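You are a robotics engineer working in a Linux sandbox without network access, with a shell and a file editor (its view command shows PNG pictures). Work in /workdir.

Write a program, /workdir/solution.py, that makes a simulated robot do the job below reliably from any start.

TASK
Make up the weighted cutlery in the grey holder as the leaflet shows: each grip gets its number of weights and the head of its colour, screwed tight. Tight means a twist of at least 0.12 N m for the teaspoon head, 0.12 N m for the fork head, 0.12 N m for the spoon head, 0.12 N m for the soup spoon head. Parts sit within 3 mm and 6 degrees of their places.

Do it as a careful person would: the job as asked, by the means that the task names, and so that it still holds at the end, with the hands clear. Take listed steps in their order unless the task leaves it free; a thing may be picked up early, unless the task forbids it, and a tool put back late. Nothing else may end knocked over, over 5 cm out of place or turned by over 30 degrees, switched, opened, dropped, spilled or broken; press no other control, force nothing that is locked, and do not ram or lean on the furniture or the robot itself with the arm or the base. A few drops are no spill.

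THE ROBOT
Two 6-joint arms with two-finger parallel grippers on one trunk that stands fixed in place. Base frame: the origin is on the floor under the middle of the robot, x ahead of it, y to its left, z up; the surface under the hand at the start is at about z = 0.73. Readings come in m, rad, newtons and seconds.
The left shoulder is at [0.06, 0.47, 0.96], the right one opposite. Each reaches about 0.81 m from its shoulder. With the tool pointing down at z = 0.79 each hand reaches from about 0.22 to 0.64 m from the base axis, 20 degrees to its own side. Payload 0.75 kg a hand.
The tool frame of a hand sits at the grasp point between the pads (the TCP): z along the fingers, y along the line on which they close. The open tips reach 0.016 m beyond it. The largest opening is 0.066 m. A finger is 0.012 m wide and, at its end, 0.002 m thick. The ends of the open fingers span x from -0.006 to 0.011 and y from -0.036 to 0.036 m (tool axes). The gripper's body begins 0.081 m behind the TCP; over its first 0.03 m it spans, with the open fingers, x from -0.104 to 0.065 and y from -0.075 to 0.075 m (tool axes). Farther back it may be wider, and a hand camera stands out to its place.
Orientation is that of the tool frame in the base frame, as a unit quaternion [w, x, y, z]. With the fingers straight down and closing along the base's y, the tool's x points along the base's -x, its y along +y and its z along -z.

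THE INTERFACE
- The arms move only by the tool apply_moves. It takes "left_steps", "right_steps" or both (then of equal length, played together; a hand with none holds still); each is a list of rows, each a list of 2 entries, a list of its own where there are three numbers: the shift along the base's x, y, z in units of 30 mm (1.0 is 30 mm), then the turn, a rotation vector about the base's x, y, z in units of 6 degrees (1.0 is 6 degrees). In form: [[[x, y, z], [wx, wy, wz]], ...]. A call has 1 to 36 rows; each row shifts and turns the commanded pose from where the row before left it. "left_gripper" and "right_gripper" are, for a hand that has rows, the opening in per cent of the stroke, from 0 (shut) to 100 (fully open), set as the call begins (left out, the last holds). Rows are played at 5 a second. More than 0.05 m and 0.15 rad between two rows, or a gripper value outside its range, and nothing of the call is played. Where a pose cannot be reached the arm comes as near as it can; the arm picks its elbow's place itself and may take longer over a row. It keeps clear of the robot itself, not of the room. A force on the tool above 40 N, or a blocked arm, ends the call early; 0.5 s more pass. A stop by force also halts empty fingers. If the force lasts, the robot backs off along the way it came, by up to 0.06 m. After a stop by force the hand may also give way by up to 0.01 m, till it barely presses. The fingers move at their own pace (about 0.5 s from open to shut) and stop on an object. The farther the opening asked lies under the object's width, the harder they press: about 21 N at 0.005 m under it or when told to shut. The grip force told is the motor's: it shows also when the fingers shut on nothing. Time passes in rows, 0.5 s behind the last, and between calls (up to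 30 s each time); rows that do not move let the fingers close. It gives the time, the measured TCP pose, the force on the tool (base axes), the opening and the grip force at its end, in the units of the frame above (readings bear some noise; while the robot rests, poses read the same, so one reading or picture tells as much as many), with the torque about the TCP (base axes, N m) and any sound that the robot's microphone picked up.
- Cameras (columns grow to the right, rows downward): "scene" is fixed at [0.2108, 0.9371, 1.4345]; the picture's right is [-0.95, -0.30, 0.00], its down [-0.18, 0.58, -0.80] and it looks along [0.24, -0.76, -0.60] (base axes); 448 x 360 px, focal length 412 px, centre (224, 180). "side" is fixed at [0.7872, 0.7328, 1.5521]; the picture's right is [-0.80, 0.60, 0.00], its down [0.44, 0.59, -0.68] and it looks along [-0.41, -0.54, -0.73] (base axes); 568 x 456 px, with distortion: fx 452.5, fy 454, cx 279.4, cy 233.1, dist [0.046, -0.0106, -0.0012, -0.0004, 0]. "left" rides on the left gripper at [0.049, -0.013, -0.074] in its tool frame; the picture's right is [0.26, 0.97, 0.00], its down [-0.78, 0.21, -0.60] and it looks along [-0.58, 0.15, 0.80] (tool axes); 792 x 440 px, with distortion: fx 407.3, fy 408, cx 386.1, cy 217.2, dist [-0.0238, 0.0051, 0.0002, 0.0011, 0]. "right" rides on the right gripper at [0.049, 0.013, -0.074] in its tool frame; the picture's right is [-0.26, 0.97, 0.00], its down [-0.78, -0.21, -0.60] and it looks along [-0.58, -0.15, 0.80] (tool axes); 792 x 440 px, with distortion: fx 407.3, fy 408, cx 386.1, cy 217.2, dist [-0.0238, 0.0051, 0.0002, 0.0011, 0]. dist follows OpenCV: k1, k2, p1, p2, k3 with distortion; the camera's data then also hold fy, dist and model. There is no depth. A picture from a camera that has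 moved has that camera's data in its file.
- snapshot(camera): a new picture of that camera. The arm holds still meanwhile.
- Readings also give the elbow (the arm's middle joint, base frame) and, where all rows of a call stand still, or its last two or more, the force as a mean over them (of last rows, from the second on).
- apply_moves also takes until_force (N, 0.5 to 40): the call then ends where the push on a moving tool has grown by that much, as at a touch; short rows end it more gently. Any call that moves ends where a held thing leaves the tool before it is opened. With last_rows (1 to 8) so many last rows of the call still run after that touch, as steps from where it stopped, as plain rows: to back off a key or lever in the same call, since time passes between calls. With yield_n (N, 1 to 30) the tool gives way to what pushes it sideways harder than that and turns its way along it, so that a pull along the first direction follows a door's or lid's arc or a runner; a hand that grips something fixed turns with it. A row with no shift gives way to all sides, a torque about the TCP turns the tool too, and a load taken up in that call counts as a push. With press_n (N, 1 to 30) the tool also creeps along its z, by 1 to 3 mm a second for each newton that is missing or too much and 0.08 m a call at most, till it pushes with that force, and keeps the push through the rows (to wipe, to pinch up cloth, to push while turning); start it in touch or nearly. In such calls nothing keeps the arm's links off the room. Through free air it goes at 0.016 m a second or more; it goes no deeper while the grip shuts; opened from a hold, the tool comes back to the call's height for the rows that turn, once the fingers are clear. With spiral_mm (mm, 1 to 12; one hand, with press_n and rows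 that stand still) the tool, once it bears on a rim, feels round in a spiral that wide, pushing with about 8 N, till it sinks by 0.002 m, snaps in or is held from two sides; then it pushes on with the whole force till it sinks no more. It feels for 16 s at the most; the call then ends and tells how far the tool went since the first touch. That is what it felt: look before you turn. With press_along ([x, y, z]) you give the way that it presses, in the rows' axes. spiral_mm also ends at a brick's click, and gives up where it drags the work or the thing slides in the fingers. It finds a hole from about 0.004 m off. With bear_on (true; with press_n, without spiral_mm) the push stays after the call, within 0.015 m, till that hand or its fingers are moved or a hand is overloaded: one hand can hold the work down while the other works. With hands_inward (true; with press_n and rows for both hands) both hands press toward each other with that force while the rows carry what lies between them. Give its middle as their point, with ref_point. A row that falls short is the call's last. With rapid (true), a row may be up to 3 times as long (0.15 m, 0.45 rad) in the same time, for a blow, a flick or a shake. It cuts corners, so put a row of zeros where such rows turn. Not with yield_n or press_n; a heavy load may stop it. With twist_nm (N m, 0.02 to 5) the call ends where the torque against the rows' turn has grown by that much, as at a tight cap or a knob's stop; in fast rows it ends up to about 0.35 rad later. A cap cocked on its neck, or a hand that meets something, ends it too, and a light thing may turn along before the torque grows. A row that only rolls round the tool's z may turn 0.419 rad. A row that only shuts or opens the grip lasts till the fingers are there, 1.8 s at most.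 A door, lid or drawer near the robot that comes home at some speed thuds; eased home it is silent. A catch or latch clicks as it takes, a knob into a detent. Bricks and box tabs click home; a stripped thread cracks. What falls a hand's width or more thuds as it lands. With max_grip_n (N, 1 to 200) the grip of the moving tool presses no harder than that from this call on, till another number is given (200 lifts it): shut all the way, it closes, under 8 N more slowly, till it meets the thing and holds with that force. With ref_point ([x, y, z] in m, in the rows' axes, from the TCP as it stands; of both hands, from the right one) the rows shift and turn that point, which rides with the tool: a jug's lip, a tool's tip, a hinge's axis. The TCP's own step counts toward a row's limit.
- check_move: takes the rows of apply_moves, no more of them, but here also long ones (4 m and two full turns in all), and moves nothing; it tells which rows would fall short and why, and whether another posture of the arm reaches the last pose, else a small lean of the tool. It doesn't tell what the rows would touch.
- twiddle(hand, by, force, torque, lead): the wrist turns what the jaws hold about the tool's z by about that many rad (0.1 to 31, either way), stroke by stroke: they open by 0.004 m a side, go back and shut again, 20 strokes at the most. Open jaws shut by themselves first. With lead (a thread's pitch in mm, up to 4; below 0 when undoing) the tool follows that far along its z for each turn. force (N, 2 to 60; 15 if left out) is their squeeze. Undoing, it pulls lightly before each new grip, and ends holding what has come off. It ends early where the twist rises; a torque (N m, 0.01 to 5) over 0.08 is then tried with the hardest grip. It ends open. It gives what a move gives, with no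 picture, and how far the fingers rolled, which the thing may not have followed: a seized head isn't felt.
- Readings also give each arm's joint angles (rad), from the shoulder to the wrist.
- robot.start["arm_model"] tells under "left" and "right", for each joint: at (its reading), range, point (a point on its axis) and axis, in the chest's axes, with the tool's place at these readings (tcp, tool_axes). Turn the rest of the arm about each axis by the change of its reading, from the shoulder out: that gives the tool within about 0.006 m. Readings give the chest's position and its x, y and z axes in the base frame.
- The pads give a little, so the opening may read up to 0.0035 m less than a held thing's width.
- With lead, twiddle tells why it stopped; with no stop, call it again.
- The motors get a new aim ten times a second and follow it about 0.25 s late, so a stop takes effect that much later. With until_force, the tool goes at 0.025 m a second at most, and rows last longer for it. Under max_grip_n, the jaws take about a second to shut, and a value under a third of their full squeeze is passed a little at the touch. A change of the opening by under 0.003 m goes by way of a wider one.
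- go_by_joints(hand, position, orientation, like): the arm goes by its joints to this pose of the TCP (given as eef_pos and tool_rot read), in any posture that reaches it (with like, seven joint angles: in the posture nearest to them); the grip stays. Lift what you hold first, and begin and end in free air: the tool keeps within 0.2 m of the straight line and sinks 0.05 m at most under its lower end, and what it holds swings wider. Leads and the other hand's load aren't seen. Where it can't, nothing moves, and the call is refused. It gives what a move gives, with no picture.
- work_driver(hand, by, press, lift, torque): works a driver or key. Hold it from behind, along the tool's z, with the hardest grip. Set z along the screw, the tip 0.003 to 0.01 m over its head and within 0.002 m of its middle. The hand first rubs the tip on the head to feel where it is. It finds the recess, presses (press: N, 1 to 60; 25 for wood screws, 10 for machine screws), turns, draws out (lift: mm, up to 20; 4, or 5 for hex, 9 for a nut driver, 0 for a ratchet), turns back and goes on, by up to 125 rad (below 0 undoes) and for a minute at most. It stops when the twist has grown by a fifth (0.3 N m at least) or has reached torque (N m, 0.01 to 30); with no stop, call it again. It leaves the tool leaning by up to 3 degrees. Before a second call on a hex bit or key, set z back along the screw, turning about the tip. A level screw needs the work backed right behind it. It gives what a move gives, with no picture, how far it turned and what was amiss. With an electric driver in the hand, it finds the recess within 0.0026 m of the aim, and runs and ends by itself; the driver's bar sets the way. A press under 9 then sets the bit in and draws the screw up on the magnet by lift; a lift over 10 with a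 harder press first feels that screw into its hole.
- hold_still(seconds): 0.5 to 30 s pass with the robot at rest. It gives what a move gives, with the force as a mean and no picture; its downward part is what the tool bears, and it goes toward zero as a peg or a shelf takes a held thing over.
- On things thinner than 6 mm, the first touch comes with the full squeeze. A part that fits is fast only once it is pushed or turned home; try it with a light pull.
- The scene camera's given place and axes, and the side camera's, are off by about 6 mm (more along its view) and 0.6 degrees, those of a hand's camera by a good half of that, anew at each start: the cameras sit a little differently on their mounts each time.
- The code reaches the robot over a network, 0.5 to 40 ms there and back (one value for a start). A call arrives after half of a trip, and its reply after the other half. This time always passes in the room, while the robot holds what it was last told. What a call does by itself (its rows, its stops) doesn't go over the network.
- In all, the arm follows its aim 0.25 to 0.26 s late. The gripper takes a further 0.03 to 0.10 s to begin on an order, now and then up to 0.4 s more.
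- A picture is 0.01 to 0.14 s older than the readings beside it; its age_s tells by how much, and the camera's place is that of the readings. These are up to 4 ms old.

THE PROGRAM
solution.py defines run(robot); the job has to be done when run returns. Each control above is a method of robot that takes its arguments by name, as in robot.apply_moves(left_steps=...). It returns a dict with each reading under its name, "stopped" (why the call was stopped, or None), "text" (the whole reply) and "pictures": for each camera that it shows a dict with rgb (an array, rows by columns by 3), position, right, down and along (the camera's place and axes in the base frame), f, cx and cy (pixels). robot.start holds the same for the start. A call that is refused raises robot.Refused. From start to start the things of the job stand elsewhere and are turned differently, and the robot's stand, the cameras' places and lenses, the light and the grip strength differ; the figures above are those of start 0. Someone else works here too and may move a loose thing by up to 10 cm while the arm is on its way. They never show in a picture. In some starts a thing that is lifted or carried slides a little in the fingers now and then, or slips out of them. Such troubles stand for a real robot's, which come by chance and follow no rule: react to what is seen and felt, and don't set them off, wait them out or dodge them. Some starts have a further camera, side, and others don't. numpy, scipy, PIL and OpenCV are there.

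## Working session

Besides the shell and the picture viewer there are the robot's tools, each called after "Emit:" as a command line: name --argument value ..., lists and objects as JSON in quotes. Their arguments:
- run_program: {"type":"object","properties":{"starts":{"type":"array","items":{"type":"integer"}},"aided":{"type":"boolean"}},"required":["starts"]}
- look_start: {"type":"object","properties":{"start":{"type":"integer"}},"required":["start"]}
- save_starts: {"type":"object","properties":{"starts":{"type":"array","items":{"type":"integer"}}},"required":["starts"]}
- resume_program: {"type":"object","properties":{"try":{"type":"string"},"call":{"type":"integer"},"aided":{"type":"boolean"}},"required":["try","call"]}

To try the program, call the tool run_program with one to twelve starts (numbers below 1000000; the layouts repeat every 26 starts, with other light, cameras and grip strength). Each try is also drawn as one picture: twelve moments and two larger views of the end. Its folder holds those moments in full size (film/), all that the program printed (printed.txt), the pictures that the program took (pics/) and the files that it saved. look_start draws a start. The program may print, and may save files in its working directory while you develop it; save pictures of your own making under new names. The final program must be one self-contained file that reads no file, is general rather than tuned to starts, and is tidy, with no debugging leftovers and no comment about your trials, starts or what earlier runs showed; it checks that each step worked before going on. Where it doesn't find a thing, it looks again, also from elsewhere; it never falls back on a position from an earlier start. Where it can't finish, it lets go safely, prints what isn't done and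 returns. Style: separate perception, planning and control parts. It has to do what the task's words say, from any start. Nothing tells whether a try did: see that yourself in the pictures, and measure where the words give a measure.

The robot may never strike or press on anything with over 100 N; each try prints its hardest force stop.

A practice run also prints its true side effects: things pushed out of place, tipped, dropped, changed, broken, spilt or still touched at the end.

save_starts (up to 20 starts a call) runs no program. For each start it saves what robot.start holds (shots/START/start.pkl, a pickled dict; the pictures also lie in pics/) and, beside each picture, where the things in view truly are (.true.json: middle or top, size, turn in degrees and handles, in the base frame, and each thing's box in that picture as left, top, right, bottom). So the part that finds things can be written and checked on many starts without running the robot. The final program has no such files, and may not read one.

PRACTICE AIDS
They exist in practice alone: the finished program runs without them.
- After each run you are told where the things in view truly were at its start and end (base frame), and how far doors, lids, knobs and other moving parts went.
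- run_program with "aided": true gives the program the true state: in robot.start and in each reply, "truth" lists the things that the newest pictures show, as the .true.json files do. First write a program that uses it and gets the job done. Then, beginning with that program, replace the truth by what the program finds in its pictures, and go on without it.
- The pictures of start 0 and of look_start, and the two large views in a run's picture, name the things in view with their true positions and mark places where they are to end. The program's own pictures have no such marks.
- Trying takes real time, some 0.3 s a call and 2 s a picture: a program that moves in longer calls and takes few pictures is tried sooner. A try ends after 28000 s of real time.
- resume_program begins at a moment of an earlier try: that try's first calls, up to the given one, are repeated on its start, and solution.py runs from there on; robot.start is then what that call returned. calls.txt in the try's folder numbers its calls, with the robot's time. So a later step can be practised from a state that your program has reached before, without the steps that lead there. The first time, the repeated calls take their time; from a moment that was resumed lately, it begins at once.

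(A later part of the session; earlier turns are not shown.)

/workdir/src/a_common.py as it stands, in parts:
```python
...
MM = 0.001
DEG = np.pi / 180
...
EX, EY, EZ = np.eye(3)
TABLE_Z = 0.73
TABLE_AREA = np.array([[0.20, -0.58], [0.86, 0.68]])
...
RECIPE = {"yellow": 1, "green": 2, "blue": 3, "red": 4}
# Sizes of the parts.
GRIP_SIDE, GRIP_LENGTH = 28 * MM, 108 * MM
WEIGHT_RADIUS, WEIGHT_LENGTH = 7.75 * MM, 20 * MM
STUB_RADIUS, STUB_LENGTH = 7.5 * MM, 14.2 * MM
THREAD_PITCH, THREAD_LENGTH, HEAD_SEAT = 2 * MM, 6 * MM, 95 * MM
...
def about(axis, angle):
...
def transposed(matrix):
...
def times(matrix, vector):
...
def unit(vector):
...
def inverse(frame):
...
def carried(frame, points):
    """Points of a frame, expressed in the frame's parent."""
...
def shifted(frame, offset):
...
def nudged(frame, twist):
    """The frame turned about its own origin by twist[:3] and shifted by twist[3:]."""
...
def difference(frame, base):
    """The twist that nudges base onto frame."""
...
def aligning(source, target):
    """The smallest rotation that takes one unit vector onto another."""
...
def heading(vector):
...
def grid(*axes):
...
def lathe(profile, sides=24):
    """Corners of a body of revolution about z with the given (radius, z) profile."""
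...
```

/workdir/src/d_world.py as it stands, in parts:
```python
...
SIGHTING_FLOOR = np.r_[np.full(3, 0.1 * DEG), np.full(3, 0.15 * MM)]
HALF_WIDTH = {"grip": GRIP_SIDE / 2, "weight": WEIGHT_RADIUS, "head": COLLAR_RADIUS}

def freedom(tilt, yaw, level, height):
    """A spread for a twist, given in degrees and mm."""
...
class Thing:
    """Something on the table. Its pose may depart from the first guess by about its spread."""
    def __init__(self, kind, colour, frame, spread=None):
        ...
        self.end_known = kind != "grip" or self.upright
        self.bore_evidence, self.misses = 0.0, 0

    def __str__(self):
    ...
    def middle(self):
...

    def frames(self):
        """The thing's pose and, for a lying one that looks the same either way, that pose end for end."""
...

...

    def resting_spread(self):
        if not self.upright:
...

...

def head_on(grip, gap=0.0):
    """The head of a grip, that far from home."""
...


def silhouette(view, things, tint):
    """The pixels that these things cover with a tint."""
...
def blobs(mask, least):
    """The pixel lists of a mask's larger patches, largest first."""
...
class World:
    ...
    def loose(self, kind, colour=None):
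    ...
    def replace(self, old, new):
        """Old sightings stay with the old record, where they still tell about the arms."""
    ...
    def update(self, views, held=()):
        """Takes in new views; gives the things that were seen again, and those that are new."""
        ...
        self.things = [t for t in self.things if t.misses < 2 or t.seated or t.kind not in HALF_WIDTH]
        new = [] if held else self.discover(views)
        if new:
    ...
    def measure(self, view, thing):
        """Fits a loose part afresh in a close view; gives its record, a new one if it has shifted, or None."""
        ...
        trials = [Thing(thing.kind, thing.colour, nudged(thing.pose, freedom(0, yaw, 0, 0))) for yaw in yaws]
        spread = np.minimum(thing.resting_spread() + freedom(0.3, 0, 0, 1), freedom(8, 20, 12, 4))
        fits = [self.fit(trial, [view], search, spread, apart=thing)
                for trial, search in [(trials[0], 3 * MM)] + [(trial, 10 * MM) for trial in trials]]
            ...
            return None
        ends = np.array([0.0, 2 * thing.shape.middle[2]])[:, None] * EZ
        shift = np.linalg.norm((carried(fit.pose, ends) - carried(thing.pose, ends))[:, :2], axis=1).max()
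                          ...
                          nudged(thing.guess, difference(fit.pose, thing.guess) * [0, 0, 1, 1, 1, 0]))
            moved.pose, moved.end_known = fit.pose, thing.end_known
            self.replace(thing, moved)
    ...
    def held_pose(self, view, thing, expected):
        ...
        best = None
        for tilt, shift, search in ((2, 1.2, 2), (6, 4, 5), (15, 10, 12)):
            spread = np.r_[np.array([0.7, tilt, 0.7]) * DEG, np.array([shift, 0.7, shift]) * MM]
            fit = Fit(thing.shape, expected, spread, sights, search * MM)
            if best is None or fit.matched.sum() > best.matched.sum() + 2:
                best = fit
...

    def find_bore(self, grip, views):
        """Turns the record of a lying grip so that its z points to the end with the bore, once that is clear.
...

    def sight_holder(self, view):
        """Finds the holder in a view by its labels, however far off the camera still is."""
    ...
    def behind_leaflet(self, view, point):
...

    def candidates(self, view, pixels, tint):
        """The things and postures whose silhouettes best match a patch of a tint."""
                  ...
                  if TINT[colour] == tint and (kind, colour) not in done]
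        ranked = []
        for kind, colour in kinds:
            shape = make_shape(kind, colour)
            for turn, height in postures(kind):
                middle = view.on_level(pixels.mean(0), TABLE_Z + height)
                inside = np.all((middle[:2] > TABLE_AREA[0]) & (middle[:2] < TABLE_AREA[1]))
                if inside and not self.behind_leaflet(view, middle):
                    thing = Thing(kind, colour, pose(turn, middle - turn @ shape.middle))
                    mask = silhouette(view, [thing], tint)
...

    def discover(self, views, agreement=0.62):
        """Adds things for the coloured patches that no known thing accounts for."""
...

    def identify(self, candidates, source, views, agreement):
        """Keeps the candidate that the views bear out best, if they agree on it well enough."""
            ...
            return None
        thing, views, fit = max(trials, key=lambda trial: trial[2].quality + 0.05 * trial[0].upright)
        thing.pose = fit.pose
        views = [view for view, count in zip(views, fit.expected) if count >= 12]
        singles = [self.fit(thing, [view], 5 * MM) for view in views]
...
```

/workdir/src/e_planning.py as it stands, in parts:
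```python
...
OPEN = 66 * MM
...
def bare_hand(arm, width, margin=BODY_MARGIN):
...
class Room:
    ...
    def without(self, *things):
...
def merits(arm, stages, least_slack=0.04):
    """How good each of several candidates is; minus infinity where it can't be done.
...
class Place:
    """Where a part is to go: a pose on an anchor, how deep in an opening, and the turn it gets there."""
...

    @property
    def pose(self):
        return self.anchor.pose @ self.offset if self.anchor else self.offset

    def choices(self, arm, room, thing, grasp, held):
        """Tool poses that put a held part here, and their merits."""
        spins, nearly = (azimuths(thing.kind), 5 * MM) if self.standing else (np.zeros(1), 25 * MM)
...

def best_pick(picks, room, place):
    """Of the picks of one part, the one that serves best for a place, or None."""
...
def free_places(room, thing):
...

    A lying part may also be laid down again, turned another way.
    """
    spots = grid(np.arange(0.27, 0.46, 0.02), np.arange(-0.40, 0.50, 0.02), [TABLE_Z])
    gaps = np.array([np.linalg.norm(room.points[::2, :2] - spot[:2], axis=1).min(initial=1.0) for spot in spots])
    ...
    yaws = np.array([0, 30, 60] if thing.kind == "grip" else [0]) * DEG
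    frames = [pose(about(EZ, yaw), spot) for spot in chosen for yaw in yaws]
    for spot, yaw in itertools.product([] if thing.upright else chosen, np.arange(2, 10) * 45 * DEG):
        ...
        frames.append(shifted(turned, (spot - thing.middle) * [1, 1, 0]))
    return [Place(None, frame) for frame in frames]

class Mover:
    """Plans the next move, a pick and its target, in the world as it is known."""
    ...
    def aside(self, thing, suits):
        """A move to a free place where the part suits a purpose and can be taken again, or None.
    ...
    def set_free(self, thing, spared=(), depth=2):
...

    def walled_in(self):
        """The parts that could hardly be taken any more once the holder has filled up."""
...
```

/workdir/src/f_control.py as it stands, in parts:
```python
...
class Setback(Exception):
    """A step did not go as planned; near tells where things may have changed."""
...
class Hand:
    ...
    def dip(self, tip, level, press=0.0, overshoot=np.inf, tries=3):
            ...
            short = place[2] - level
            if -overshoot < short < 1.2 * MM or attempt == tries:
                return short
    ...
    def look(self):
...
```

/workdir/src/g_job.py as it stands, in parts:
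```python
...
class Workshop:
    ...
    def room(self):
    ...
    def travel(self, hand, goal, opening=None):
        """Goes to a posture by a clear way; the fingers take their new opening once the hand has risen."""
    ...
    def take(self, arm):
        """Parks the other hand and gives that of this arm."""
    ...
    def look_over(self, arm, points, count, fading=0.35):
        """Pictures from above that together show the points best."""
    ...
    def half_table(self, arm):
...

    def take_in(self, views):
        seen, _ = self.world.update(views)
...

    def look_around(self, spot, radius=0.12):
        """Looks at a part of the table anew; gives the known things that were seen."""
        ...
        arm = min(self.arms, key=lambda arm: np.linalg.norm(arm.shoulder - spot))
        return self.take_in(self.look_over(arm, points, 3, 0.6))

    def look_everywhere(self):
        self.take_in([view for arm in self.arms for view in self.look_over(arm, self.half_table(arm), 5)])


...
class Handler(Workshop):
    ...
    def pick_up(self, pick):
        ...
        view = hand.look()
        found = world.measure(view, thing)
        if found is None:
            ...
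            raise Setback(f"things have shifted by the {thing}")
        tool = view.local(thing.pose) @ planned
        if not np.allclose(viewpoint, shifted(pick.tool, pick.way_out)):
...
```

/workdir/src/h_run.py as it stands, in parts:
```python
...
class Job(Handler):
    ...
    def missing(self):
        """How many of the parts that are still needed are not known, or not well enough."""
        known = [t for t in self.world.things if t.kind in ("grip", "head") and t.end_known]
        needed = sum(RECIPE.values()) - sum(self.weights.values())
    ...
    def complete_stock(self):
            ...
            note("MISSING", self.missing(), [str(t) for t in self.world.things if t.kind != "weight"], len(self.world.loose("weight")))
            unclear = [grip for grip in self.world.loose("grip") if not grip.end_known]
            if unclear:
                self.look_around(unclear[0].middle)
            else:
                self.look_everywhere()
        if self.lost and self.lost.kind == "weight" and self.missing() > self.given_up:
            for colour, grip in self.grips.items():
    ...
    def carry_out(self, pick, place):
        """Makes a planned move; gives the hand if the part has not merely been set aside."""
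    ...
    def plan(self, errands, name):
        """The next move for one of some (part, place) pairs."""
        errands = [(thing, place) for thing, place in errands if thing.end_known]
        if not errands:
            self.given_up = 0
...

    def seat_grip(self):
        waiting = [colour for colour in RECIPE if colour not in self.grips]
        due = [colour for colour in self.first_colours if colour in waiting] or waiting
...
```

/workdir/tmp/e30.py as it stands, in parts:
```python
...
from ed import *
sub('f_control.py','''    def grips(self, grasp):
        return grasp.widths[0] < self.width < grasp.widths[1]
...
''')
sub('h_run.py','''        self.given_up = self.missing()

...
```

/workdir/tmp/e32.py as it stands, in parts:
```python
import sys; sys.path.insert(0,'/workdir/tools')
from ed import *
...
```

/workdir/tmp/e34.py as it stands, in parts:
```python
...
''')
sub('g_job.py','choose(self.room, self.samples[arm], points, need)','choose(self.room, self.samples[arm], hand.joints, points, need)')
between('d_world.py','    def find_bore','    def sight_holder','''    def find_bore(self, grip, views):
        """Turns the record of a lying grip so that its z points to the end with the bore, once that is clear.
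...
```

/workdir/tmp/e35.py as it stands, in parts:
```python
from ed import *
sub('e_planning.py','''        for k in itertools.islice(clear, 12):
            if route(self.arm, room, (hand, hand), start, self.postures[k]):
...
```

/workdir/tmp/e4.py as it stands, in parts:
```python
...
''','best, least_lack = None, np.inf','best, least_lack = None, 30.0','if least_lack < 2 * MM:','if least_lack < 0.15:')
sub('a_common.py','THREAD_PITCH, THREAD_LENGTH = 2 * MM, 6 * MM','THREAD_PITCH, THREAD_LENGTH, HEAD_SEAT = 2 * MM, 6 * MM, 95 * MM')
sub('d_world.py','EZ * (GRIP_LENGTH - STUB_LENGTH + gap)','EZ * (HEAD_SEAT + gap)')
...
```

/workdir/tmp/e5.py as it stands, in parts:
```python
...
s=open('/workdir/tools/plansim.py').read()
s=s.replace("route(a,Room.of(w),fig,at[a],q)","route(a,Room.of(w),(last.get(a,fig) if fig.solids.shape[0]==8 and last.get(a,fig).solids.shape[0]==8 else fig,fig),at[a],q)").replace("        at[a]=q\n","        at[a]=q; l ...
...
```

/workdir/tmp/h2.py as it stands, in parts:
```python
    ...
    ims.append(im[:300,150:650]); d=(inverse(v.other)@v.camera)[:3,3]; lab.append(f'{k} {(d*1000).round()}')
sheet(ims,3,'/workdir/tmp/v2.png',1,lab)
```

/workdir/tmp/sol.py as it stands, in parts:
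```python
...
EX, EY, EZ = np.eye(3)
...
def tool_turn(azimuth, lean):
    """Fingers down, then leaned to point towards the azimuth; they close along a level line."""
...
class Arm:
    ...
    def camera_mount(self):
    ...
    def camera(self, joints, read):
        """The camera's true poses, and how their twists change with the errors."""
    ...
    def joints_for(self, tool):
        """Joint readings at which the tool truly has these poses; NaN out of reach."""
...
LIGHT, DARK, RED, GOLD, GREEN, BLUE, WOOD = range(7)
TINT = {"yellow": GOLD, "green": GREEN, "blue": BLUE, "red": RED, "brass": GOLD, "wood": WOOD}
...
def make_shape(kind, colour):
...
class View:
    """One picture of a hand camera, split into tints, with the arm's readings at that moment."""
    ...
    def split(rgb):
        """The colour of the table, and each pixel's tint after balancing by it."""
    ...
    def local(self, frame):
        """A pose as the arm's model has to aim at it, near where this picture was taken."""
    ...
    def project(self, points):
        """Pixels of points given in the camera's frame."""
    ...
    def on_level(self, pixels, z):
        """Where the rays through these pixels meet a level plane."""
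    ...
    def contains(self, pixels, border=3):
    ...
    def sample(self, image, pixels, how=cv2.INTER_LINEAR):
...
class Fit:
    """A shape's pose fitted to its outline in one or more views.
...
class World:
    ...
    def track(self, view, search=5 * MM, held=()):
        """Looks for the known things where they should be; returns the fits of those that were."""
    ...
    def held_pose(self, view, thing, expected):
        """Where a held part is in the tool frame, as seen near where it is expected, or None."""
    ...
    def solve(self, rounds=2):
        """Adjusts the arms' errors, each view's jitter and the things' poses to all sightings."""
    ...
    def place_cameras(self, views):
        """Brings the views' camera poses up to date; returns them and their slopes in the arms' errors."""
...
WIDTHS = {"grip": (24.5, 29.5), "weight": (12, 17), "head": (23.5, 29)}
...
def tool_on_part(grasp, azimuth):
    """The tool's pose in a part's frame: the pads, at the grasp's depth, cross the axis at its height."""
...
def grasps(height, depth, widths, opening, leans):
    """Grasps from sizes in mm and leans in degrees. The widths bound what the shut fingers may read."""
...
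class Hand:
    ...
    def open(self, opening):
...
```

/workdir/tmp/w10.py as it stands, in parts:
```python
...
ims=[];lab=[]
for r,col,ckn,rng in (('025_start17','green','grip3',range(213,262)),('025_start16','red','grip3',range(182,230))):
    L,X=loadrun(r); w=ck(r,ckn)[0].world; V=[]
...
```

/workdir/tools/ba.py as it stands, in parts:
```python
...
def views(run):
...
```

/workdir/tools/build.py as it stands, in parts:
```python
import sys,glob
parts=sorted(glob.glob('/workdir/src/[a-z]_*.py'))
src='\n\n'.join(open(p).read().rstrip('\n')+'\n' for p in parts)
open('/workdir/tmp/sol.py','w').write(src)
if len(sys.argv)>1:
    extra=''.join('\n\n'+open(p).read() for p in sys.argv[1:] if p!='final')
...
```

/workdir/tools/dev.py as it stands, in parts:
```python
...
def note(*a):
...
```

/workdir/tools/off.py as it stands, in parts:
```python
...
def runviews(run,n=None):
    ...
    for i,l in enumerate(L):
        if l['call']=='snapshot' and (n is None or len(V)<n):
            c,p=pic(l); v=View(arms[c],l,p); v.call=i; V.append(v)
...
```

View /workdir/tmp/v.png

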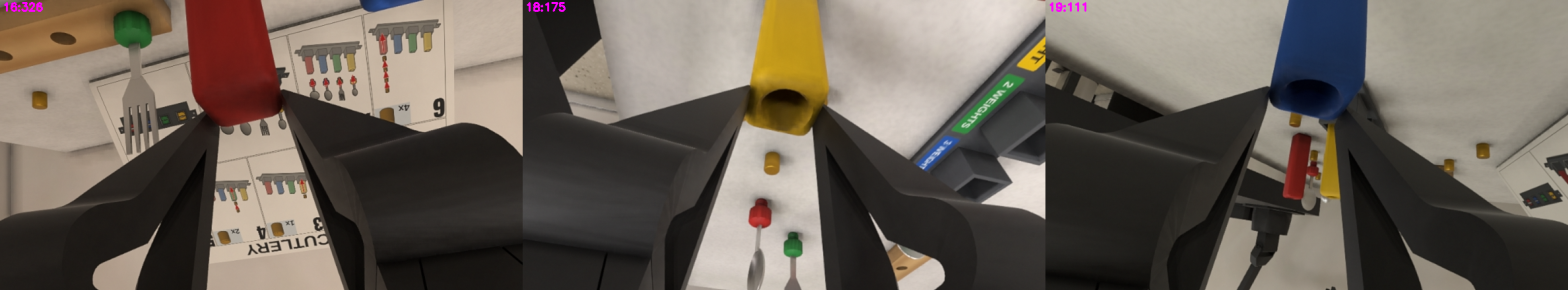

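```bash
cd /workdir && cp -r src tmp/src_025 && cat > tmp/e36.py <<'EOF'
import sys; sys.path.insert(0,'/workdir/tools')
from ed import *
sub('a_common.py', 'GRIP_SIDE, GRIP_LENGTH = 28 * MM, 108 * MM\n', 'GRIP_SIDE, GRIP_LENGTH = 28 * MM, 108 * MM\nGRIP_ENDS = ((0.0, -1), (GRIP_LENGTH, 1))\n')
# --- world
sub('d_world.py', '''        self.bore_evidence, self.misses = 0.0, 0
''', '''        self.misses = 0
''')
sub('d_world.py', '''    def frames(self):''', '''    @property
    def propped(self):
        """Whether the thing's height is left open, since it may lean on others."""
        return self.spread[5] > 10 * MM

    def frames(self):''')
sub('d_world.py', '''    def resting_spread(self):''', '''    def distance_to(self, frame):
        """How far the thing's ends, or the corners of a grip, would move sideways on taking another pose."""
        ends = np.array([0.0, 2 * self.shape.middle[2]])[:, None] * EZ
        shift = np.linalg.norm((carried(frame, ends) - carried(self.pose, ends))[:, :2], axis=1).max()
        return max(shift, abs(difference(frame, self.pose)[2]) * 33 * MM * (self.kind == "grip"))

    def resting_spread(self):''')
sub('d_world.py', '''def head_on(grip, gap=0.0):''', '''def propped_guesses(kind, colour, middles, masks):
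    """Parts at any tilt, around one of some middles, whose corners lie best on the masks of several views."""
    shape = make_shape(kind, colour)
    corners = np.concatenate([corners for corners, _ in shape.pieces])
    corners = 0.9 * (corners[::7] - shape.middle)
    yaw, tilt, spin = grid(np.arange(0, 360, 12), np.arange(0, 181 if kind == "head" else 91, 10),
                           [0, 30, 60] if kind == "grip" else [0]).T * DEG
    turns = about(EZ, yaw) @ about(EY, tilt) @ about(EZ, spin)
    places = (middles[:, None, None] + corners @ transposed(turns)).reshape(-1, len(corners), 3)
    scores = -10.0 * (places[..., 2].min(1) < TABLE_Z)
    for view, mask in masks.items():
        pixels = view.project(carried(inverse(view.camera), places))
        smooth = cv2.GaussianBlur(mask.astype(np.float32), (0, 0), 2)
        scores += (view.sample(smooth, pixels) * view.contains(pixels)).mean(1)
    best = zip(*np.divmod(np.argsort(-scores)[:3], len(turns)))
    return [Thing(kind, colour, pose(turns[k], middles[level] - turns[k] @ shape.middle), freedom(30, 60, 100, 30))
            for level, k in best]


def head_on(grip, gap=0.0):''')
sub('d_world.py', 'new = [] if held else self.discover(views)', 'new = [] if held else self.discover(views, propped=len(views) > 1)')
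between('d_world.py', '        spread = np.minimum(thing.resting_spread() + freedom(0.3', '        fits = [self.fit(trial', '''        spread = np.minimum(thing.spread + freedom(0.3, 0, 0, 1), freedom(8, 20, 12, 4))
''')
between('d_world.py', '        ends = np.array([0.0, 2 * thing.shape.middle[2]])', '            moved.pose, moved.end_known', '''        if thing.distance_to(fit.pose) > LEAST_SHIFT:
            moved = Thing(thing.kind, thing.colour,
                          nudged(thing.guess, difference(fit.pose, thing.guess) * [0, 0, 1, 1, 1, 0]), thing.spread)
''')
sub('d_world.py', 'HALF_WIDTH = {', 'LEAST_SHIFT = 3.5 * MM\nHALF_WIDTH = {')
between('d_world.py', '        for tilt, shift, search in ((2, 1.2, 2)', '            if best is None or', '''        trials = [(2, 1.2, 2, 0), (6, 4, 5, 0)] + [(8, 5, 5, slide) for slide in (7, 13, 19, 25)] + [(15, 10, 12, 0)]
        for tilt, shift, search, slide in trials:
            spread = np.r_[np.array([0.7, tilt, 0.7]) * DEG, np.array([shift, 0.7, shift]) * MM]
            downward = -EZ @ view.camera[:3, :3] @ camera[:3, :3].T
            fit = Fit(thing.shape, shifted(expected, downward * slide * MM), spread, sights, search * MM)
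''')
between('d_world.py', '    def find_bore(', '    def sight_holder(', '''    def hollowness(self, view, grip):
        """How much the shade changes at the lip of a bore on that end of a grip which faces the camera, or None."""
        fit = self.fit(grip, [view], 5 * MM)
        placed, ring = inverse(view.camera) @ fit.pose, lathe([(1, 0)], 16)
        height = GRIP_LENGTH * (placed[:3, 2] @ placed[:3, 3] < 0)
        pixels = view.project(carried(placed, np.array([r * MM * ring + EZ * height for r in (3, 6, 10)])))
        if not fit.convincing or not view.contains(pixels).all():
            return None
        centre, inner, outer = view.sample(cv2.GaussianBlur(view.rgb, (0, 0), 0.8), pixels).max(2) + 5.0
        note("bore", grip, height, np.median(centre) / np.median(outer), np.sort(inner / outer))
        return 1 - np.percentile(inner / outer, 25)

    def sight_holder(''' .replace('    def sight_holder(', ''))
between('d_world.py', '    def candidates(self, view, pixels, tint):', '        ranked = []\n        for kind, colour in kinds', '''    def kinds_with(self, tint):
        """The kinds and colours of the loose things that may show a tint."""
        done = [(t.kind, t.colour) for t in self.things if t.seated]
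        return ([("rack", "wood")] * (tint == WOOD) + [("weight", "brass")] * (tint == GOLD)
                + [(kind, colour) for kind in ("grip", "head") for colour in RECIPE
                   if TINT[colour] == tint and (kind, colour) not in done])

    def on_table(self, view, point):
        inside = np.all((point[:2] > TABLE_AREA[0]) & (point[:2] < TABLE_AREA[1]))
        return inside and not self.behind_leaflet(view, point)

    def unexplained(self, view, tint):
        """The pixels of a tint that no known thing accounts for."""
        return (view.tints == tint) & (cv2.dilate(silhouette(view, self.things, tint), np.ones((7, 7))) == 0)

    def candidates(self, view, pixels, tint):
        """The things and postures whose silhouettes best match a patch of a tint."""
''')
sub('d_world.py', '        for kind, colour in kinds:\n', '        for kind, colour in self.kinds_with(tint):\n',
 '''                inside = np.all((middle[:2] > TABLE_AREA[0]) & (middle[:2] < TABLE_AREA[1]))
                if inside and not self.behind_leaflet(view, middle):
''', '''                if self.on_table(view, middle):
''')
between('d_world.py', '    def discover(self', '    def identify(', '''    def propped_candidates(self, view, pixels, tint, views):
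        """Parts that may lean on other things where a patch of a tint is seen."""
        middles = view.on_level(pixels.mean(0), TABLE_Z + np.arange(0.01, 0.11, 0.006)[:, None])
        if tint == WOOD or not self.on_table(view, middles[0]):
            return []
        masks = {other: self.unexplained(other, tint) for other in views}
        return [thing for kind in self.kinds_with(tint) for thing in propped_guesses(*kind, middles, masks)]

    def discover(self, views, agreement=0.62, propped=False):
        """Adds things for the coloured patches that no known thing accounts for."""
        found = []
        for view, tint in itertools.product(views, (WOOD, RED, GREEN, BLUE, GOLD)):
            if tint != WOOD or not self.loose("rack"):
                for pixels in blobs(self.unexplained(view, tint), 1500 if tint == WOOD else 70):
                    candidates = self.candidates(view, pixels, tint)
                    candidates += self.propped_candidates(view, pixels, tint, views) if propped else []
                    found.append(self.identify(candidates, view, views, agreement))
        return [thing for thing in found if thing]

''')
sub('d_world.py', '''        thing, views, fit = max(trials, key=lambda trial: trial[2].quality + 0.05 * trial[0].upright)
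''', '''        thing, views, fit = max(trials, key=lambda trial: trial[2].quality + 0.05 * trial[0].upright
                                - 0.12 * trial[0].propped)
''')
# --- planning
between('e_planning.py', '''    A lying part may also be laid down again''', '    spots = grid(', '''    A lying part may also be laid down again, turned another way; a grip has to, till its bore is found.
    """
''')
between('e_planning.py', '    frames = [pose(about(EZ, yaw), spot) for spot in chosen for yaw in yaws]', '    return [Place(None, frame) for frame in frames]', '''    frames = [pose(about(EZ, yaw), spot) for spot in chosen for yaw in yaws if thing.end_known]
    for spot, yaw in itertools.product([] if thing.upright else chosen, np.arange(2, 10) * 45 * DEG):
        axis = thing.pose[:3, 2]
        turn = about(EZ, yaw - heading(axis)) @ aligning(axis, unit(axis * [1, 1, 0])) @ thing.pose[:3, :3]
        frames.append(pose(turn, spot + EZ * HALF_WIDTH[thing.kind] - turn @ thing.shape.middle))
''')
sub('e_planning.py', '''def best_pick(picks, room, place):''', '''def end_views(arms, room, grip):
    """For each end of a lying grip that can be looked into: its side, -1 or 1, an arm and a tool pose."""
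    azimuth, lean, across, distance = grid(np.arange(0, 360, 15) * DEG, np.arange(-75, 76, 15) * DEG,
                                           [-0.6, 0, 0.6], [0.18, 0.24, 0.32]).T
    rays = unit(np.c_[across, np.full(len(across), -0.3), np.ones(len(across))])
    for height, side in GRIP_ENDS:
        end, options = carried(grip.pose, EZ * height), []
        offsets = room.without(grip).points - end
        offsets = offsets[np.linalg.norm(offsets, axis=1) < 0.2]
        for arm in arms:
            turns = tool_turn(azimuth, lean) @ arm.camera_mount()[:3, :3]
            sights = -times(turns, rays)
            facing = side * sights @ grip.pose[:3, 2]
            free = facing > 0.55
            squares = np.sum(offsets ** 2, 1) - np.maximum(sights[free] @ offsets.T, 0) ** 2
            free[free] = squares.min(1, initial=1.0) > (11 * MM) ** 2
            tools = (pose(turns, end + sights * distance[:, None]) @ inverse(arm.camera_mount()))[free]
            if len(tools):
                scores = merits(arm, [(room, bare_hand(arm, OPEN), tools, 12 * MM)], 0.1)
                scores += 6 * np.minimum(facing[free], 0.85) - 4 * distance[free]
                options += [(scores.max(), arm, tools[scores.argmax()])] * bool(np.isfinite(scores.max()))
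        if options:
            yield side, *max(options, key=lambda option: option[0])[1:]


def best_pick(picks, room, place):''')
sub('e_planning.py', '''    def walled_in(self):''', '''    def into_view(self, grip):
        """The next move that lays a grip where both its ends can be looked into, or None."""
        return (self.aside(grip, lambda after, there: len(list(end_views(self.arms, after, there))) == 2)
                or self.set_free(grip))

    def walled_in(self):''')
# --- control
sub('f_control.py', 'if -overshoot < short < 1.2 * MM or attempt == tries:', 'if -overshoot < short < 1.2 * MM or attempt == tries or attempt and short > 6 * MM:')
# --- job
between('g_job.py', '    def take_in(self, views):', '    def look_around(', '')
sub('g_job.py', 'return self.take_in(self.look_over(arm, points, 3, 0.6))', 'return self.world.update(self.look_over(arm, points, 3, 0.6))[0]',
 '''        self.take_in([view for arm in self.arms for view in self.look_over(arm, self.half_table(arm), 5)])
''', '''        self.world.update([view for arm in self.arms for view in self.look_over(arm, self.half_table(arm), 5)])

    def find_bore(self, grip):
        """Looks into the ends of a lying grip and turns its record bore up; says whether that became clear."""
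        world, evidence = self.world, 0.0
        for side, arm, tool in end_views(self.arms, self.room, grip):
            hand = self.take(arm)
            self.travel(hand, arm.joints_for(tool), OPEN)
            view = hand.look()
            world.update([view])
            hollow = world.hollowness(view, grip)
            evidence += 0.0 if hollow is None else side * (hollow - 0.2)
        if abs(evidence) < 0.08 or grip not in world.things:
            return grip not in world.things
        turned = Thing("grip", grip.colour, grip.frames()[int(evidence < 0)], grip.spread)
        turned.end_known = True
        world.replace(grip, turned)
        return True
''')
between('g_job.py', '        found = world.measure(view, thing)', '        tool = view.local(thing.pose) @ planned', '''        planned_for, thing = thing.pose, world.measure(view, thing)
        if thing is None:
            world.replace(pick.thing, None)
            raise Setback(f"the {pick.thing} is not where it was", pick.thing.middle)
        _, new = world.update([view])
        if new or thing.distance_to(planned_for) > LEAST_SHIFT:
            raise Setback(f"things have shifted by the {thing}")
''')
# --- run
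sub('h_run.py', '''are not known, or not well enough."""
        known = [t for t in self.world.things if t.kind in ("grip", "head") and t.end_known]''', '''are not known."""
        known = [t for t in self.world.things if t.kind in ("grip", "head")]''',
'''            unclear = [grip for grip in self.world.loose("grip") if not grip.end_known]
            if unclear:
                self.look_around(unclear[0].middle)
            else:
                self.look_everywhere()
''', '''            self.look_everywhere()
''', '''        errands = [(thing, place) for thing, place in errands if thing.end_known]
''', '', '''    def seat_grip(self):
''', '''    def make_out(self, grip):
        """Finds the bore of a lying grip, or else lays the grip where that is easier."""
        if not self.find_bore(grip):
            move = Mover(self.world).into_view(grip)
            if move is None:
                raise Setback(f"the bore of the {grip} is not to be seen", grip.middle)
            self.carry_out(*move)

    def seat_grip(self):
        for grip in self.world.loose("grip"):
            if not grip.end_known:
                self.make_out(grip)
                return False
''')
EOF
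cat tools/ed.py; python3 tmp/e36.py && python3 tools/build.py tools/dev.py tmp/full.py && python3 tools/undef.py; sed -n '/def hollowness/,/def behind_leaflet/p' src/d_world.py | head -30
```

```text
def sub(p, *pairs):
    p='/workdir/src/'+p; s=open(p).read()
    for a,b in zip(pairs[::2],pairs[1::2]):
        assert a in s,(p,a)
        s=s.replace(a,b)
    open(p,'w').write(s)
def between(p,a,b,new):
    p='/workdir/src/'+p; s=open(p).read(); i=s.index(a); j=s.index(b,i) if b else len(s); open(p,'w').write(s[:i]+new+s[j:])
2429 lines
unused os
unused copy
    def hollowness(self, view, grip):
        """How much the shade changes at the lip of a bore on that end of a grip which faces the camera, or None."""
        fit = self.fit(grip, [view], 5 * MM)
        placed, ring = inverse(view.camera) @ fit.pose, lathe([(1, 0)], 16)
        height = GRIP_LENGTH * (placed[:3, 2] @ placed[:3, 3] < 0)
        pixels = view.project(carried(placed, np.array([r * MM * ring + EZ * height for r in (3, 6, 10)])))
        if not fit.convincing or not view.contains(pixels).all():
            return None
        centre, inner, outer = view.sample(cv2.GaussianBlur(view.rgb, (0, 0), 0.8), pixels).max(2) + 5.0
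        note("bore", grip, height, np.median(centre) / np.median(outer), np.sort(inner / outer))
        return 1 - np.percentile(inner / outer, 25)

    def sight_holder(self, view):
        """Finds the holder in a view by its labels, however far off the camera still is."""
        for frame in holder_guesses(view):
            candidate = Thing("holder", "grey", frame)
            fit = self.fit(candidate, [view], 8 * MM, freedom(4, 4, 20, 20), apart=self.holder)
            if fit.convincing and fit.matched.sum() >= 80:
                if self.holder is None:
                    self.holder = candidate
                    self.things.append(candidate)
                self.record(view, self.holder, fit)
                return True
        return False

    def behind_leaflet(self, view, point):
```

```bash
cd /workdir && ls runs/025_start24/ck_* runs/025_start25/ck_* | tr '\n' ' '; grep -n "DROP\|CHECKPOINT\|SETBACK" runs/025_start24/notes.txt | head -8 | cut -c1-120;  grep -n "DROP\|CHECKPOINT\|SETBACK" runs/025_start25/notes.txt | head -8 | cut -c1-120
cat > tmp/x1.py <<'EOF'
from off import *
for r,c,ckn,col,h,d,lean in (('025_start16',326,'grip3','red',92,2,45),('025_start18',175,'survey','yellow',92,2,10),('025_start19',111,'grip2','blue',92,2,38)):
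    L,X=loadrun(r); w=ck(r,ckn)[0].world
    cam,p=pic(L[c]); v=View(w.arms[cam],L[c],p); w.place_cameras([v])
    for t in w.loose('grip',col): w.replace(t,None)
    g=grasps(h,d,WIDTHS['grip'],40,[lean])[0]; e=inverse(tool_on_part(g,0.0))
    t0=time.time(); s=w.held_pose(v,Thing('grip',col,pose()),e)
    print(r,None if s is None else (difference(s,e)*U, carried(inverse(e),s[:3,3])/MM), time.time()-t0)
EOF
./py tmp/x1.py
```

```text
runs/025_start24/ck_grip1.pkl runs/025_start24/ck_grip2.pkl runs/025_start24/ck_grip3.pkl runs/025_start24/ck_survey.pkl runs/025_start25/ck_survey.pkl 1:[35] CHECKPOINT survey
5:[42] DROP yellow head [0.62 0.07 0.79]
6:[44] SETBACK the hand was stopped [0.62 0.07 0.79]
26:[95] CHECKPOINT grip1
31:[108] DROP green grip [0.51 0.13 0.98]
32:[110] SETBACK the arm was stopped on its way [0.52 0.11 0.97]
39:[188] DROP blue grip [0.42 0.27 0.85]
40:[190] SETBACK the hand was stopped [0.42 0.27 0.85]
1:[35] CHECKPOINT survey
6:[46] DROP brass weight [ 0.52 -0.1   0.89]
7:[48] SETBACK the arm was stopped on its way [ 0.49 -0.08  0.89]
21:[82] DROP green head [ 0.55 -0.2   0.82]
22:[84] SETBACK the arm was stopped on its way [ 0.55 -0.2   0.85]
25:[116] SETBACK the green head is not where it was [ 0.58 -0.25  0.76]
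27:[126] SETBACK the green head is not where it was [ 0.58 -0.25  0.76]
29:[136] SETBACK the green head is not where it was [ 0.58 -0.25  0.76]
025_start16 (array([  0.38, -10.84,   0.17,   1.58,  -0.38,  27.5 ]), array([ 18.33,  -0.38, -20.56])) 0.08587479591369629
025_start18 (array([ 0.93,  2.02, -0.19,  7.12, -1.67, 24.13]), array([ -2.82,  -1.67, -25.  ])) 0.04275321960449219
025_start19 (array([ 0.28, -8.13,  0.07,  5.49, -0.16, 25.78]), array([ 11.55,  -0.16, -23.7 ])) 0.05809640884399414
```

```bash
cd /workdir && cat >> tmp/x1.py <<'EOF'
    im=draw(v,v.arm.camera_mount(),[(make_shape('grip',col),s)],1); globals().setdefault('ims',[]).append(im[0:260,230:560])
sheet(ims,3,'/workdir/tmp/v.png',1.4,['a','b','c'])
EOF
./py tmp/x1.py >/dev/null
cat > tmp/x2.py <<'EOF'
from off import *
def views_of(L,w,rng):
    V=[]
    for i in rng:
        if L[i]['call']=='snapshot':
            c,p=pic(L[i]); v=View(w.arms[c],L[i],p); v.call=i; w.place_cameras([v]); V.append(v)
    return V
ims=[];lab=[]
for r,ckn,kind,col,rng in (('025_start24','grip1','grip','green',range(110,120)),('025_start25','survey','head','green',range(84,93)),('025_start17','grip3','grip','green',range(243,250)),('025_start16','grip3','grip','red',range(182,193)),('025_start24','survey','head','yellow',range(44,53))):
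    L,X=loadrun(r); w=ck(r,ckn)[0].world; V=views_of(L,w,rng)[:3]
    for t in w.loose(kind,col): w.replace(t,None)
    t0=time.time(); seen,new=w.update(V)
    print(r,[v.call for v in V],'%.1fs'%(time.time()-t0))
    for t in new:
        print('  ',t,t.middle*1000,'axis',t.pose[:3,2],'propped',t.propped,'q %.2f'%w.fit(t,V,3*MM).quality)
        if t.colour==col:
            for v in V: ims.append(crop(v,v.camera,t.pose,t.shape,70,2)); lab.append(str(v.call))
sheet(ims,6,'/workdir/tmp/v2.png',1,lab)
EOF
./py tmp/x2.py
```

```text
025_start24 [112, 114, 116] 1.7s
025_start25 [87, 89, 91] 3.6s
   green head [ 571.37 -245.59  766.93] axis [ 0.95  0.11 -0.3 ] propped True q 0.97
   brass weight [ 549.12 -123.29  737.98] axis [-0.05  1.   -0.  ] propped False q 0.83
   brass weight [ 596.69 -199.44  736.38] axis [-0.17  0.16  0.97] propped True q 0.62
025_start17 [244, 246, 248] 1.4s
   green grip [315.42  90.96 743.6 ] axis [-0.99  0.15 -0.  ] propped False q 1.00
025_start16 [183, 185, 187] 1.2s
   red grip [266.45 297.5  744.15] axis [-0.73  0.68  0.  ] propped False q 1.00
025_start24 [47, 49, 51] 1.5s
   yellow head [629.24  60.59 746.88] axis [ 0. -0.  1.] propped False q 0.89
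```

```bash
cd /workdir && cat > tmp/x3.py <<'EOF'
from off import *
exec(open('/workdir/tmp/x2.py').read().split('ims=[]')[0])
r,ckn,kind,col,rng=('025_start24','grip1','grip','green',range(110,120))
L,X=loadrun(r); w=ck(r,ckn)[0].world; V=views_of(L,w,rng)[:3]
for t in w.loose(kind,col): w.replace(t,None)
for v in V: w.track(v)
w.solve(); w.place_cameras(V); ims=[];lab=[]
for v in V:
    for px in blobs(w.unexplained(v,GREEN),70):
        C=w.propped_candidates(v,px,GREEN,V); print(v.call,len(px),px.mean(0))
        for t in C:
            if t.kind=='grip':
                f=w.fit(t,V,7*MM,freedom(6,20,15,5)); print('   ',t,t.middle*1000,t.pose[:3,2],'q %.2f'%f.quality,f.matched,f.expected, carried(f.pose,t.shape.middle)*1000,f.pose[:3,2])
        if C and len(px)>300:
            for u in V: ims.append(crop(u,u.camera,C[0].pose,C[0].shape,70,2)); lab.append(f'{v.call}>{u.call}')
sheet(ims[:12],6,'/workdir/tmp/v3.png',1,lab)
print([ (t['name'],t['centre'],t.get('size')) for t in L[-1]['truth'] if 'green' in t['name'] and 'grip' in t['name']])
EOF
./py tmp/x3.py
```

```text
112 1681 [368.53 206.66]
    green grip [504.08 115.48 824.  ] [0.27 0.82 0.5 ] q 0.20 [27  2  2] [43 54 56] [502.49 117.88 827.56] [0.29 0.83 0.48]
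    green grip [504.08 115.48 824.  ] [0.08 0.76 0.64] q 0.11 [9 4 5] [45 57 56] [503.59 119.03 825.33] [0.08 0.76 0.65]
    green grip [504.08 115.48 824.  ] [0.08 0.76 0.64] q 0.12 [16  2  2] [48 57 56] [505.36 117.82 830.22] [0.09 0.77 0.63]
112 127 [661.53 202.69]
114 4229 [484.73  34.32]
    green grip [524.64 142.92 794.  ] [-0.34  0.    0.94] q 0.06 [4 3 1] [46 52 29] [524.15 142.07 793.15] [-0.29 -0.01  0.96]
    green grip [524.64 142.92 794.  ] [-0.33  0.07  0.94] q 0.33 [ 4 20 16] [38 42 40] [518.28 141.42 797.08] [-0.14  0.17  0.98]
    green grip [522.14 143.31 800.  ] [-0.5   0.    0.87] q 0.33 [ 2 32 16] [55 52 43] [528.37 144.32 803.29] [-0.65 -0.02  0.76]
116 4050 [522.72 171.78]
    green grip [531.36 152.26 800.  ] [-0.49 -0.1   0.87] q 0.27 [ 2 25  7] [51 49 28] [522.62 150.42 809.16] [-0.49 -0.1   0.87]
    green grip [525.4  152.44 812.  ] [-0.33  0.07  0.94] q 0.38 [13 19 18] [43 41 47] [516.01 145.82 812.59] [-0.07  0.22  0.97]
    green grip [528.38 152.35 806.  ] [-0.33  0.07  0.94] q 0.34 [ 9 14 16] [42 34 40] [517.73 146.23 808.03] [-0.08  0.2   0.98]
116 76 [703.42 427.91]
[]
```

View /workdir/tmp/v.png

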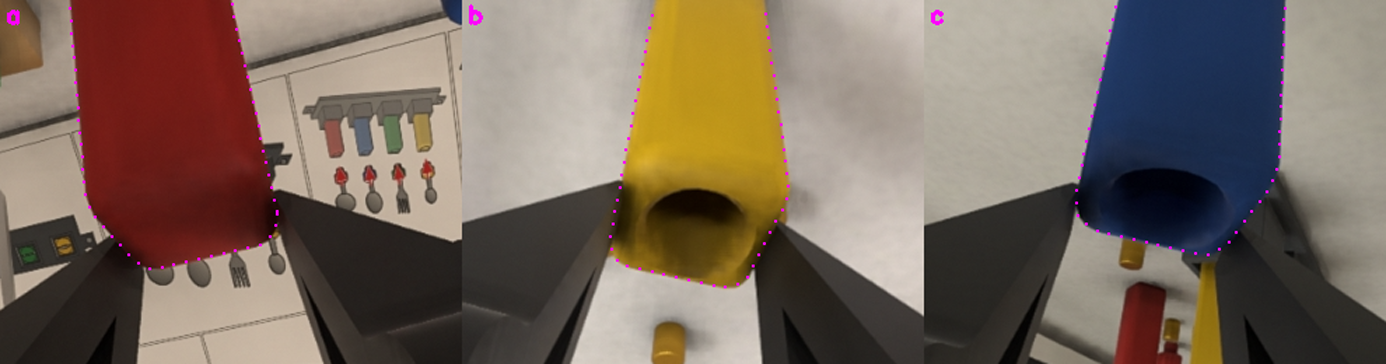

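View /workdir/tmp/v2.png

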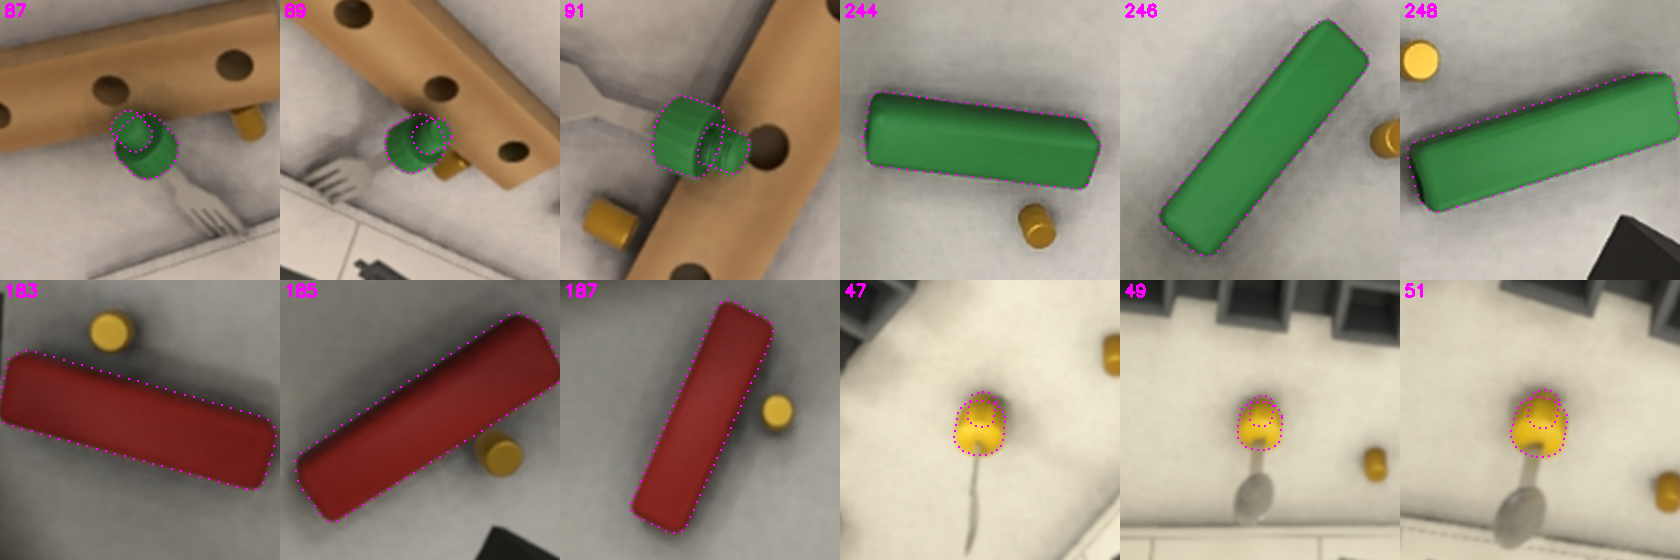

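View /workdir/tmp/v3.png

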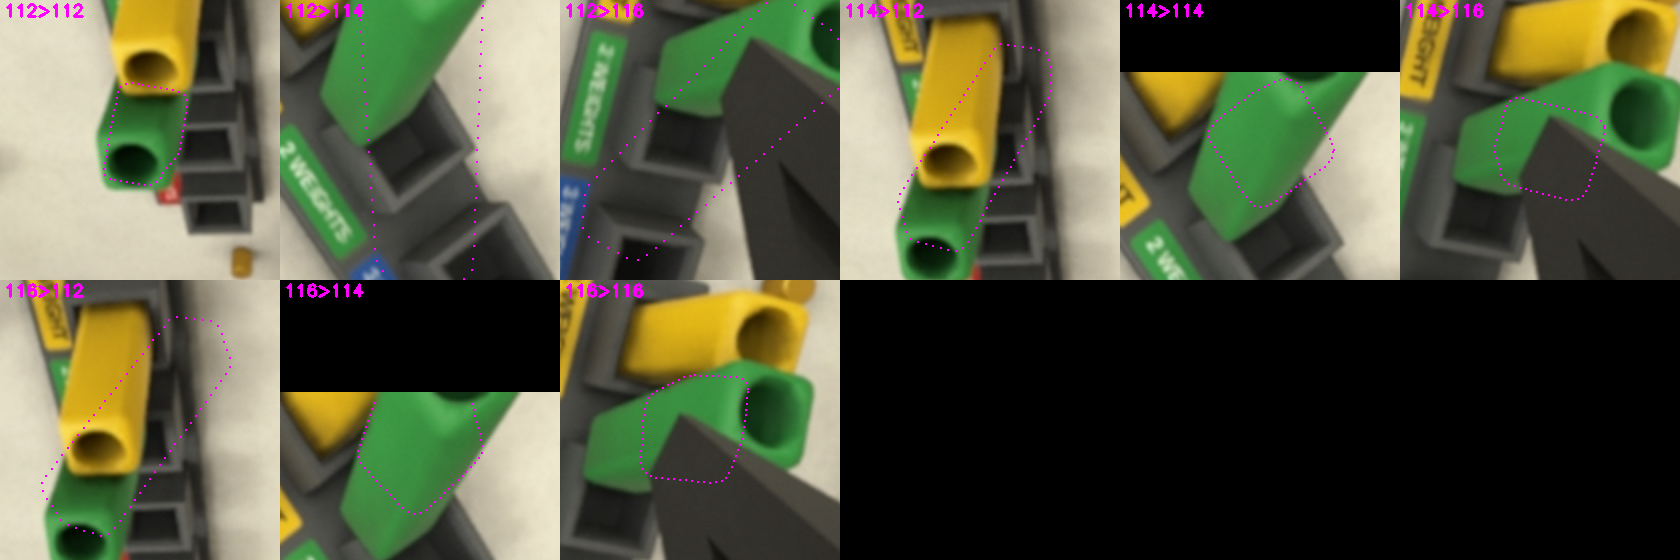

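```bash
cd /workdir && cat > tmp/e37.py <<'EOF'
import sys; sys.path.insert(0,'/workdir/tools')
from ed import *
between('d_world.py', 'def propped_guesses(', 'def head_on(', '''def likeness(view, mask, kind, shape, frames):
    """For poses of a part's middle: how well its corners lie on a mask, and how much of the mask it covers."""
    placed = inverse(view.camera) @ frames
    corners = np.concatenate([corners for corners, _ in shape.pieces])[::7] - shape.middle
    pixels = view.project(carried(placed, 0.92 * corners))
    worth = cv2.GaussianBlur(np.where(mask, 1.0, 0.5 * (view.tints != LIGHT)).astype(np.float32), (0, 0), 1.5)
    inside = np.where(view.contains(pixels), view.sample(worth, pixels), 0.5).mean(1)
    marks = np.argwhere(mask)[:, ::-1]
    rays = unit(view.rays(marks[::len(marks) // 40 + 1].astype(float)))
    middles, axes = placed[:, :3, 3], placed[:, :3, 2]
    depths, slopes = middles @ rays.T, axes @ rays.T
    offsets = np.sum(middles * axes, 1, keepdims=True) - depths * slopes
    along = np.clip(-offsets / (1.001 - slopes ** 2), *0.8 * shape.middle[2] * np.array([-1, 1]))
    squares = np.sum(middles ** 2, 1, keepdims=True) - depths ** 2 + along * (2 * offsets + along * (1 - slopes ** 2))
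    return inside + 0.7 * np.sum(squares < (1.2 * HALF_WIDTH[kind]) ** 2, 1) / max(len(rays), 10)


def propped_guess(kind, colour, middles, masks):
    """The part at any tilt, near one of some middles, that is most like the masks of several views."""
    shape, random = make_shape(kind, colour), np.random.default_rng(0)
    frames = pose(Rotation.from_quat(random.standard_normal((4000, 4))).as_matrix(), random.choice(middles, 4000))
    for scatter in (1.0, 0.7, 0.5, 0.3, 0.2):
        frames = nudged(frames, scatter * freedom(20, 20, 10, 10) * random.standard_normal((len(frames), 6)))
        scores = sum(likeness(view, mask, kind, shape, frames) for view, mask in masks.items())
        lowest = frames[:, 2, 3] - np.abs(frames[:, 2, 2]) * shape.middle[2]
        frames = np.repeat(frames[np.argsort(10.0 * (lowest < TABLE_Z - 3 * MM) - scores)[:40]], 40, 0)
    flip = about(EX, np.pi * (kind != "head" and frames[0, 2, 2] < 0))
    return Thing(kind, colour, frames[0] @ pose(flip, -flip @ shape.middle), freedom(30, 60, 100, 30))


''')
sub('d_world.py', 'return [thing for kind in self.kinds_with(tint) for thing in propped_guesses(*kind, middles, masks)]', 'return [propped_guess(*kind, middles, masks) for kind in self.kinds_with(tint)]')
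EOF
python3 tmp/e37.py; ./py tmp/x3.py; ./py tmp/x2.py
```

```text
112 1681 [368.53 206.66]
    green grip [514.74 146.36 821.87] [-0.01  0.25  0.97] q 0.98 [36 42 53] [38 42 54] [514.51 145.58 821.44] [0.   0.27 0.96]
112 127 [661.53 202.69]
114 4229 [484.73  34.32]
    green grip [513.8  146.46 817.8 ] [0.04 0.25 0.97] q 0.97 [35 42 53] [38 42 54] [514.52 145.59 821.43] [0.   0.27 0.96]
116 4050 [522.72 171.78]
    green grip [512.52 146.79 823.12] [0.04 0.24 0.97] q 0.98 [36 42 52] [38 42 53] [514.51 145.58 821.44] [0.   0.27 0.96]
116 76 [703.42 427.91]
[]
025_start24 [112, 114, 116] 1.2s
   green grip [514.38 145.42 821.53] axis [-0.    0.27  0.96] propped True q 0.98
025_start25 [87, 89, 91] 6.5s
   green head [ 581.07 -244.49  763.3 ] axis [-0.93 -0.09  0.35] propped True q 0.64
   brass weight [ 549.07 -123.36  737.98] axis [-0.05  1.   -0.  ] propped False q 0.83
   brass weight [ 593.75 -199.05  737.93] axis [-1.   -0.01 -0.01] propped False q 0.94
025_start17 [244, 246, 248] 1.4s
   green grip [315.42  90.96 743.6 ] axis [-0.99  0.15 -0.  ] propped False q 1.00
025_start16 [183, 185, 187] 1.5s
   red grip [266.45 297.5  744.15] axis [-0.73  0.68  0.  ] propped False q 1.00
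025_start24 [47, 49, 51] 1.8s
   yellow head [629.24  60.59 746.88] axis [ 0. -0.  1.] propped False q 0.89
```

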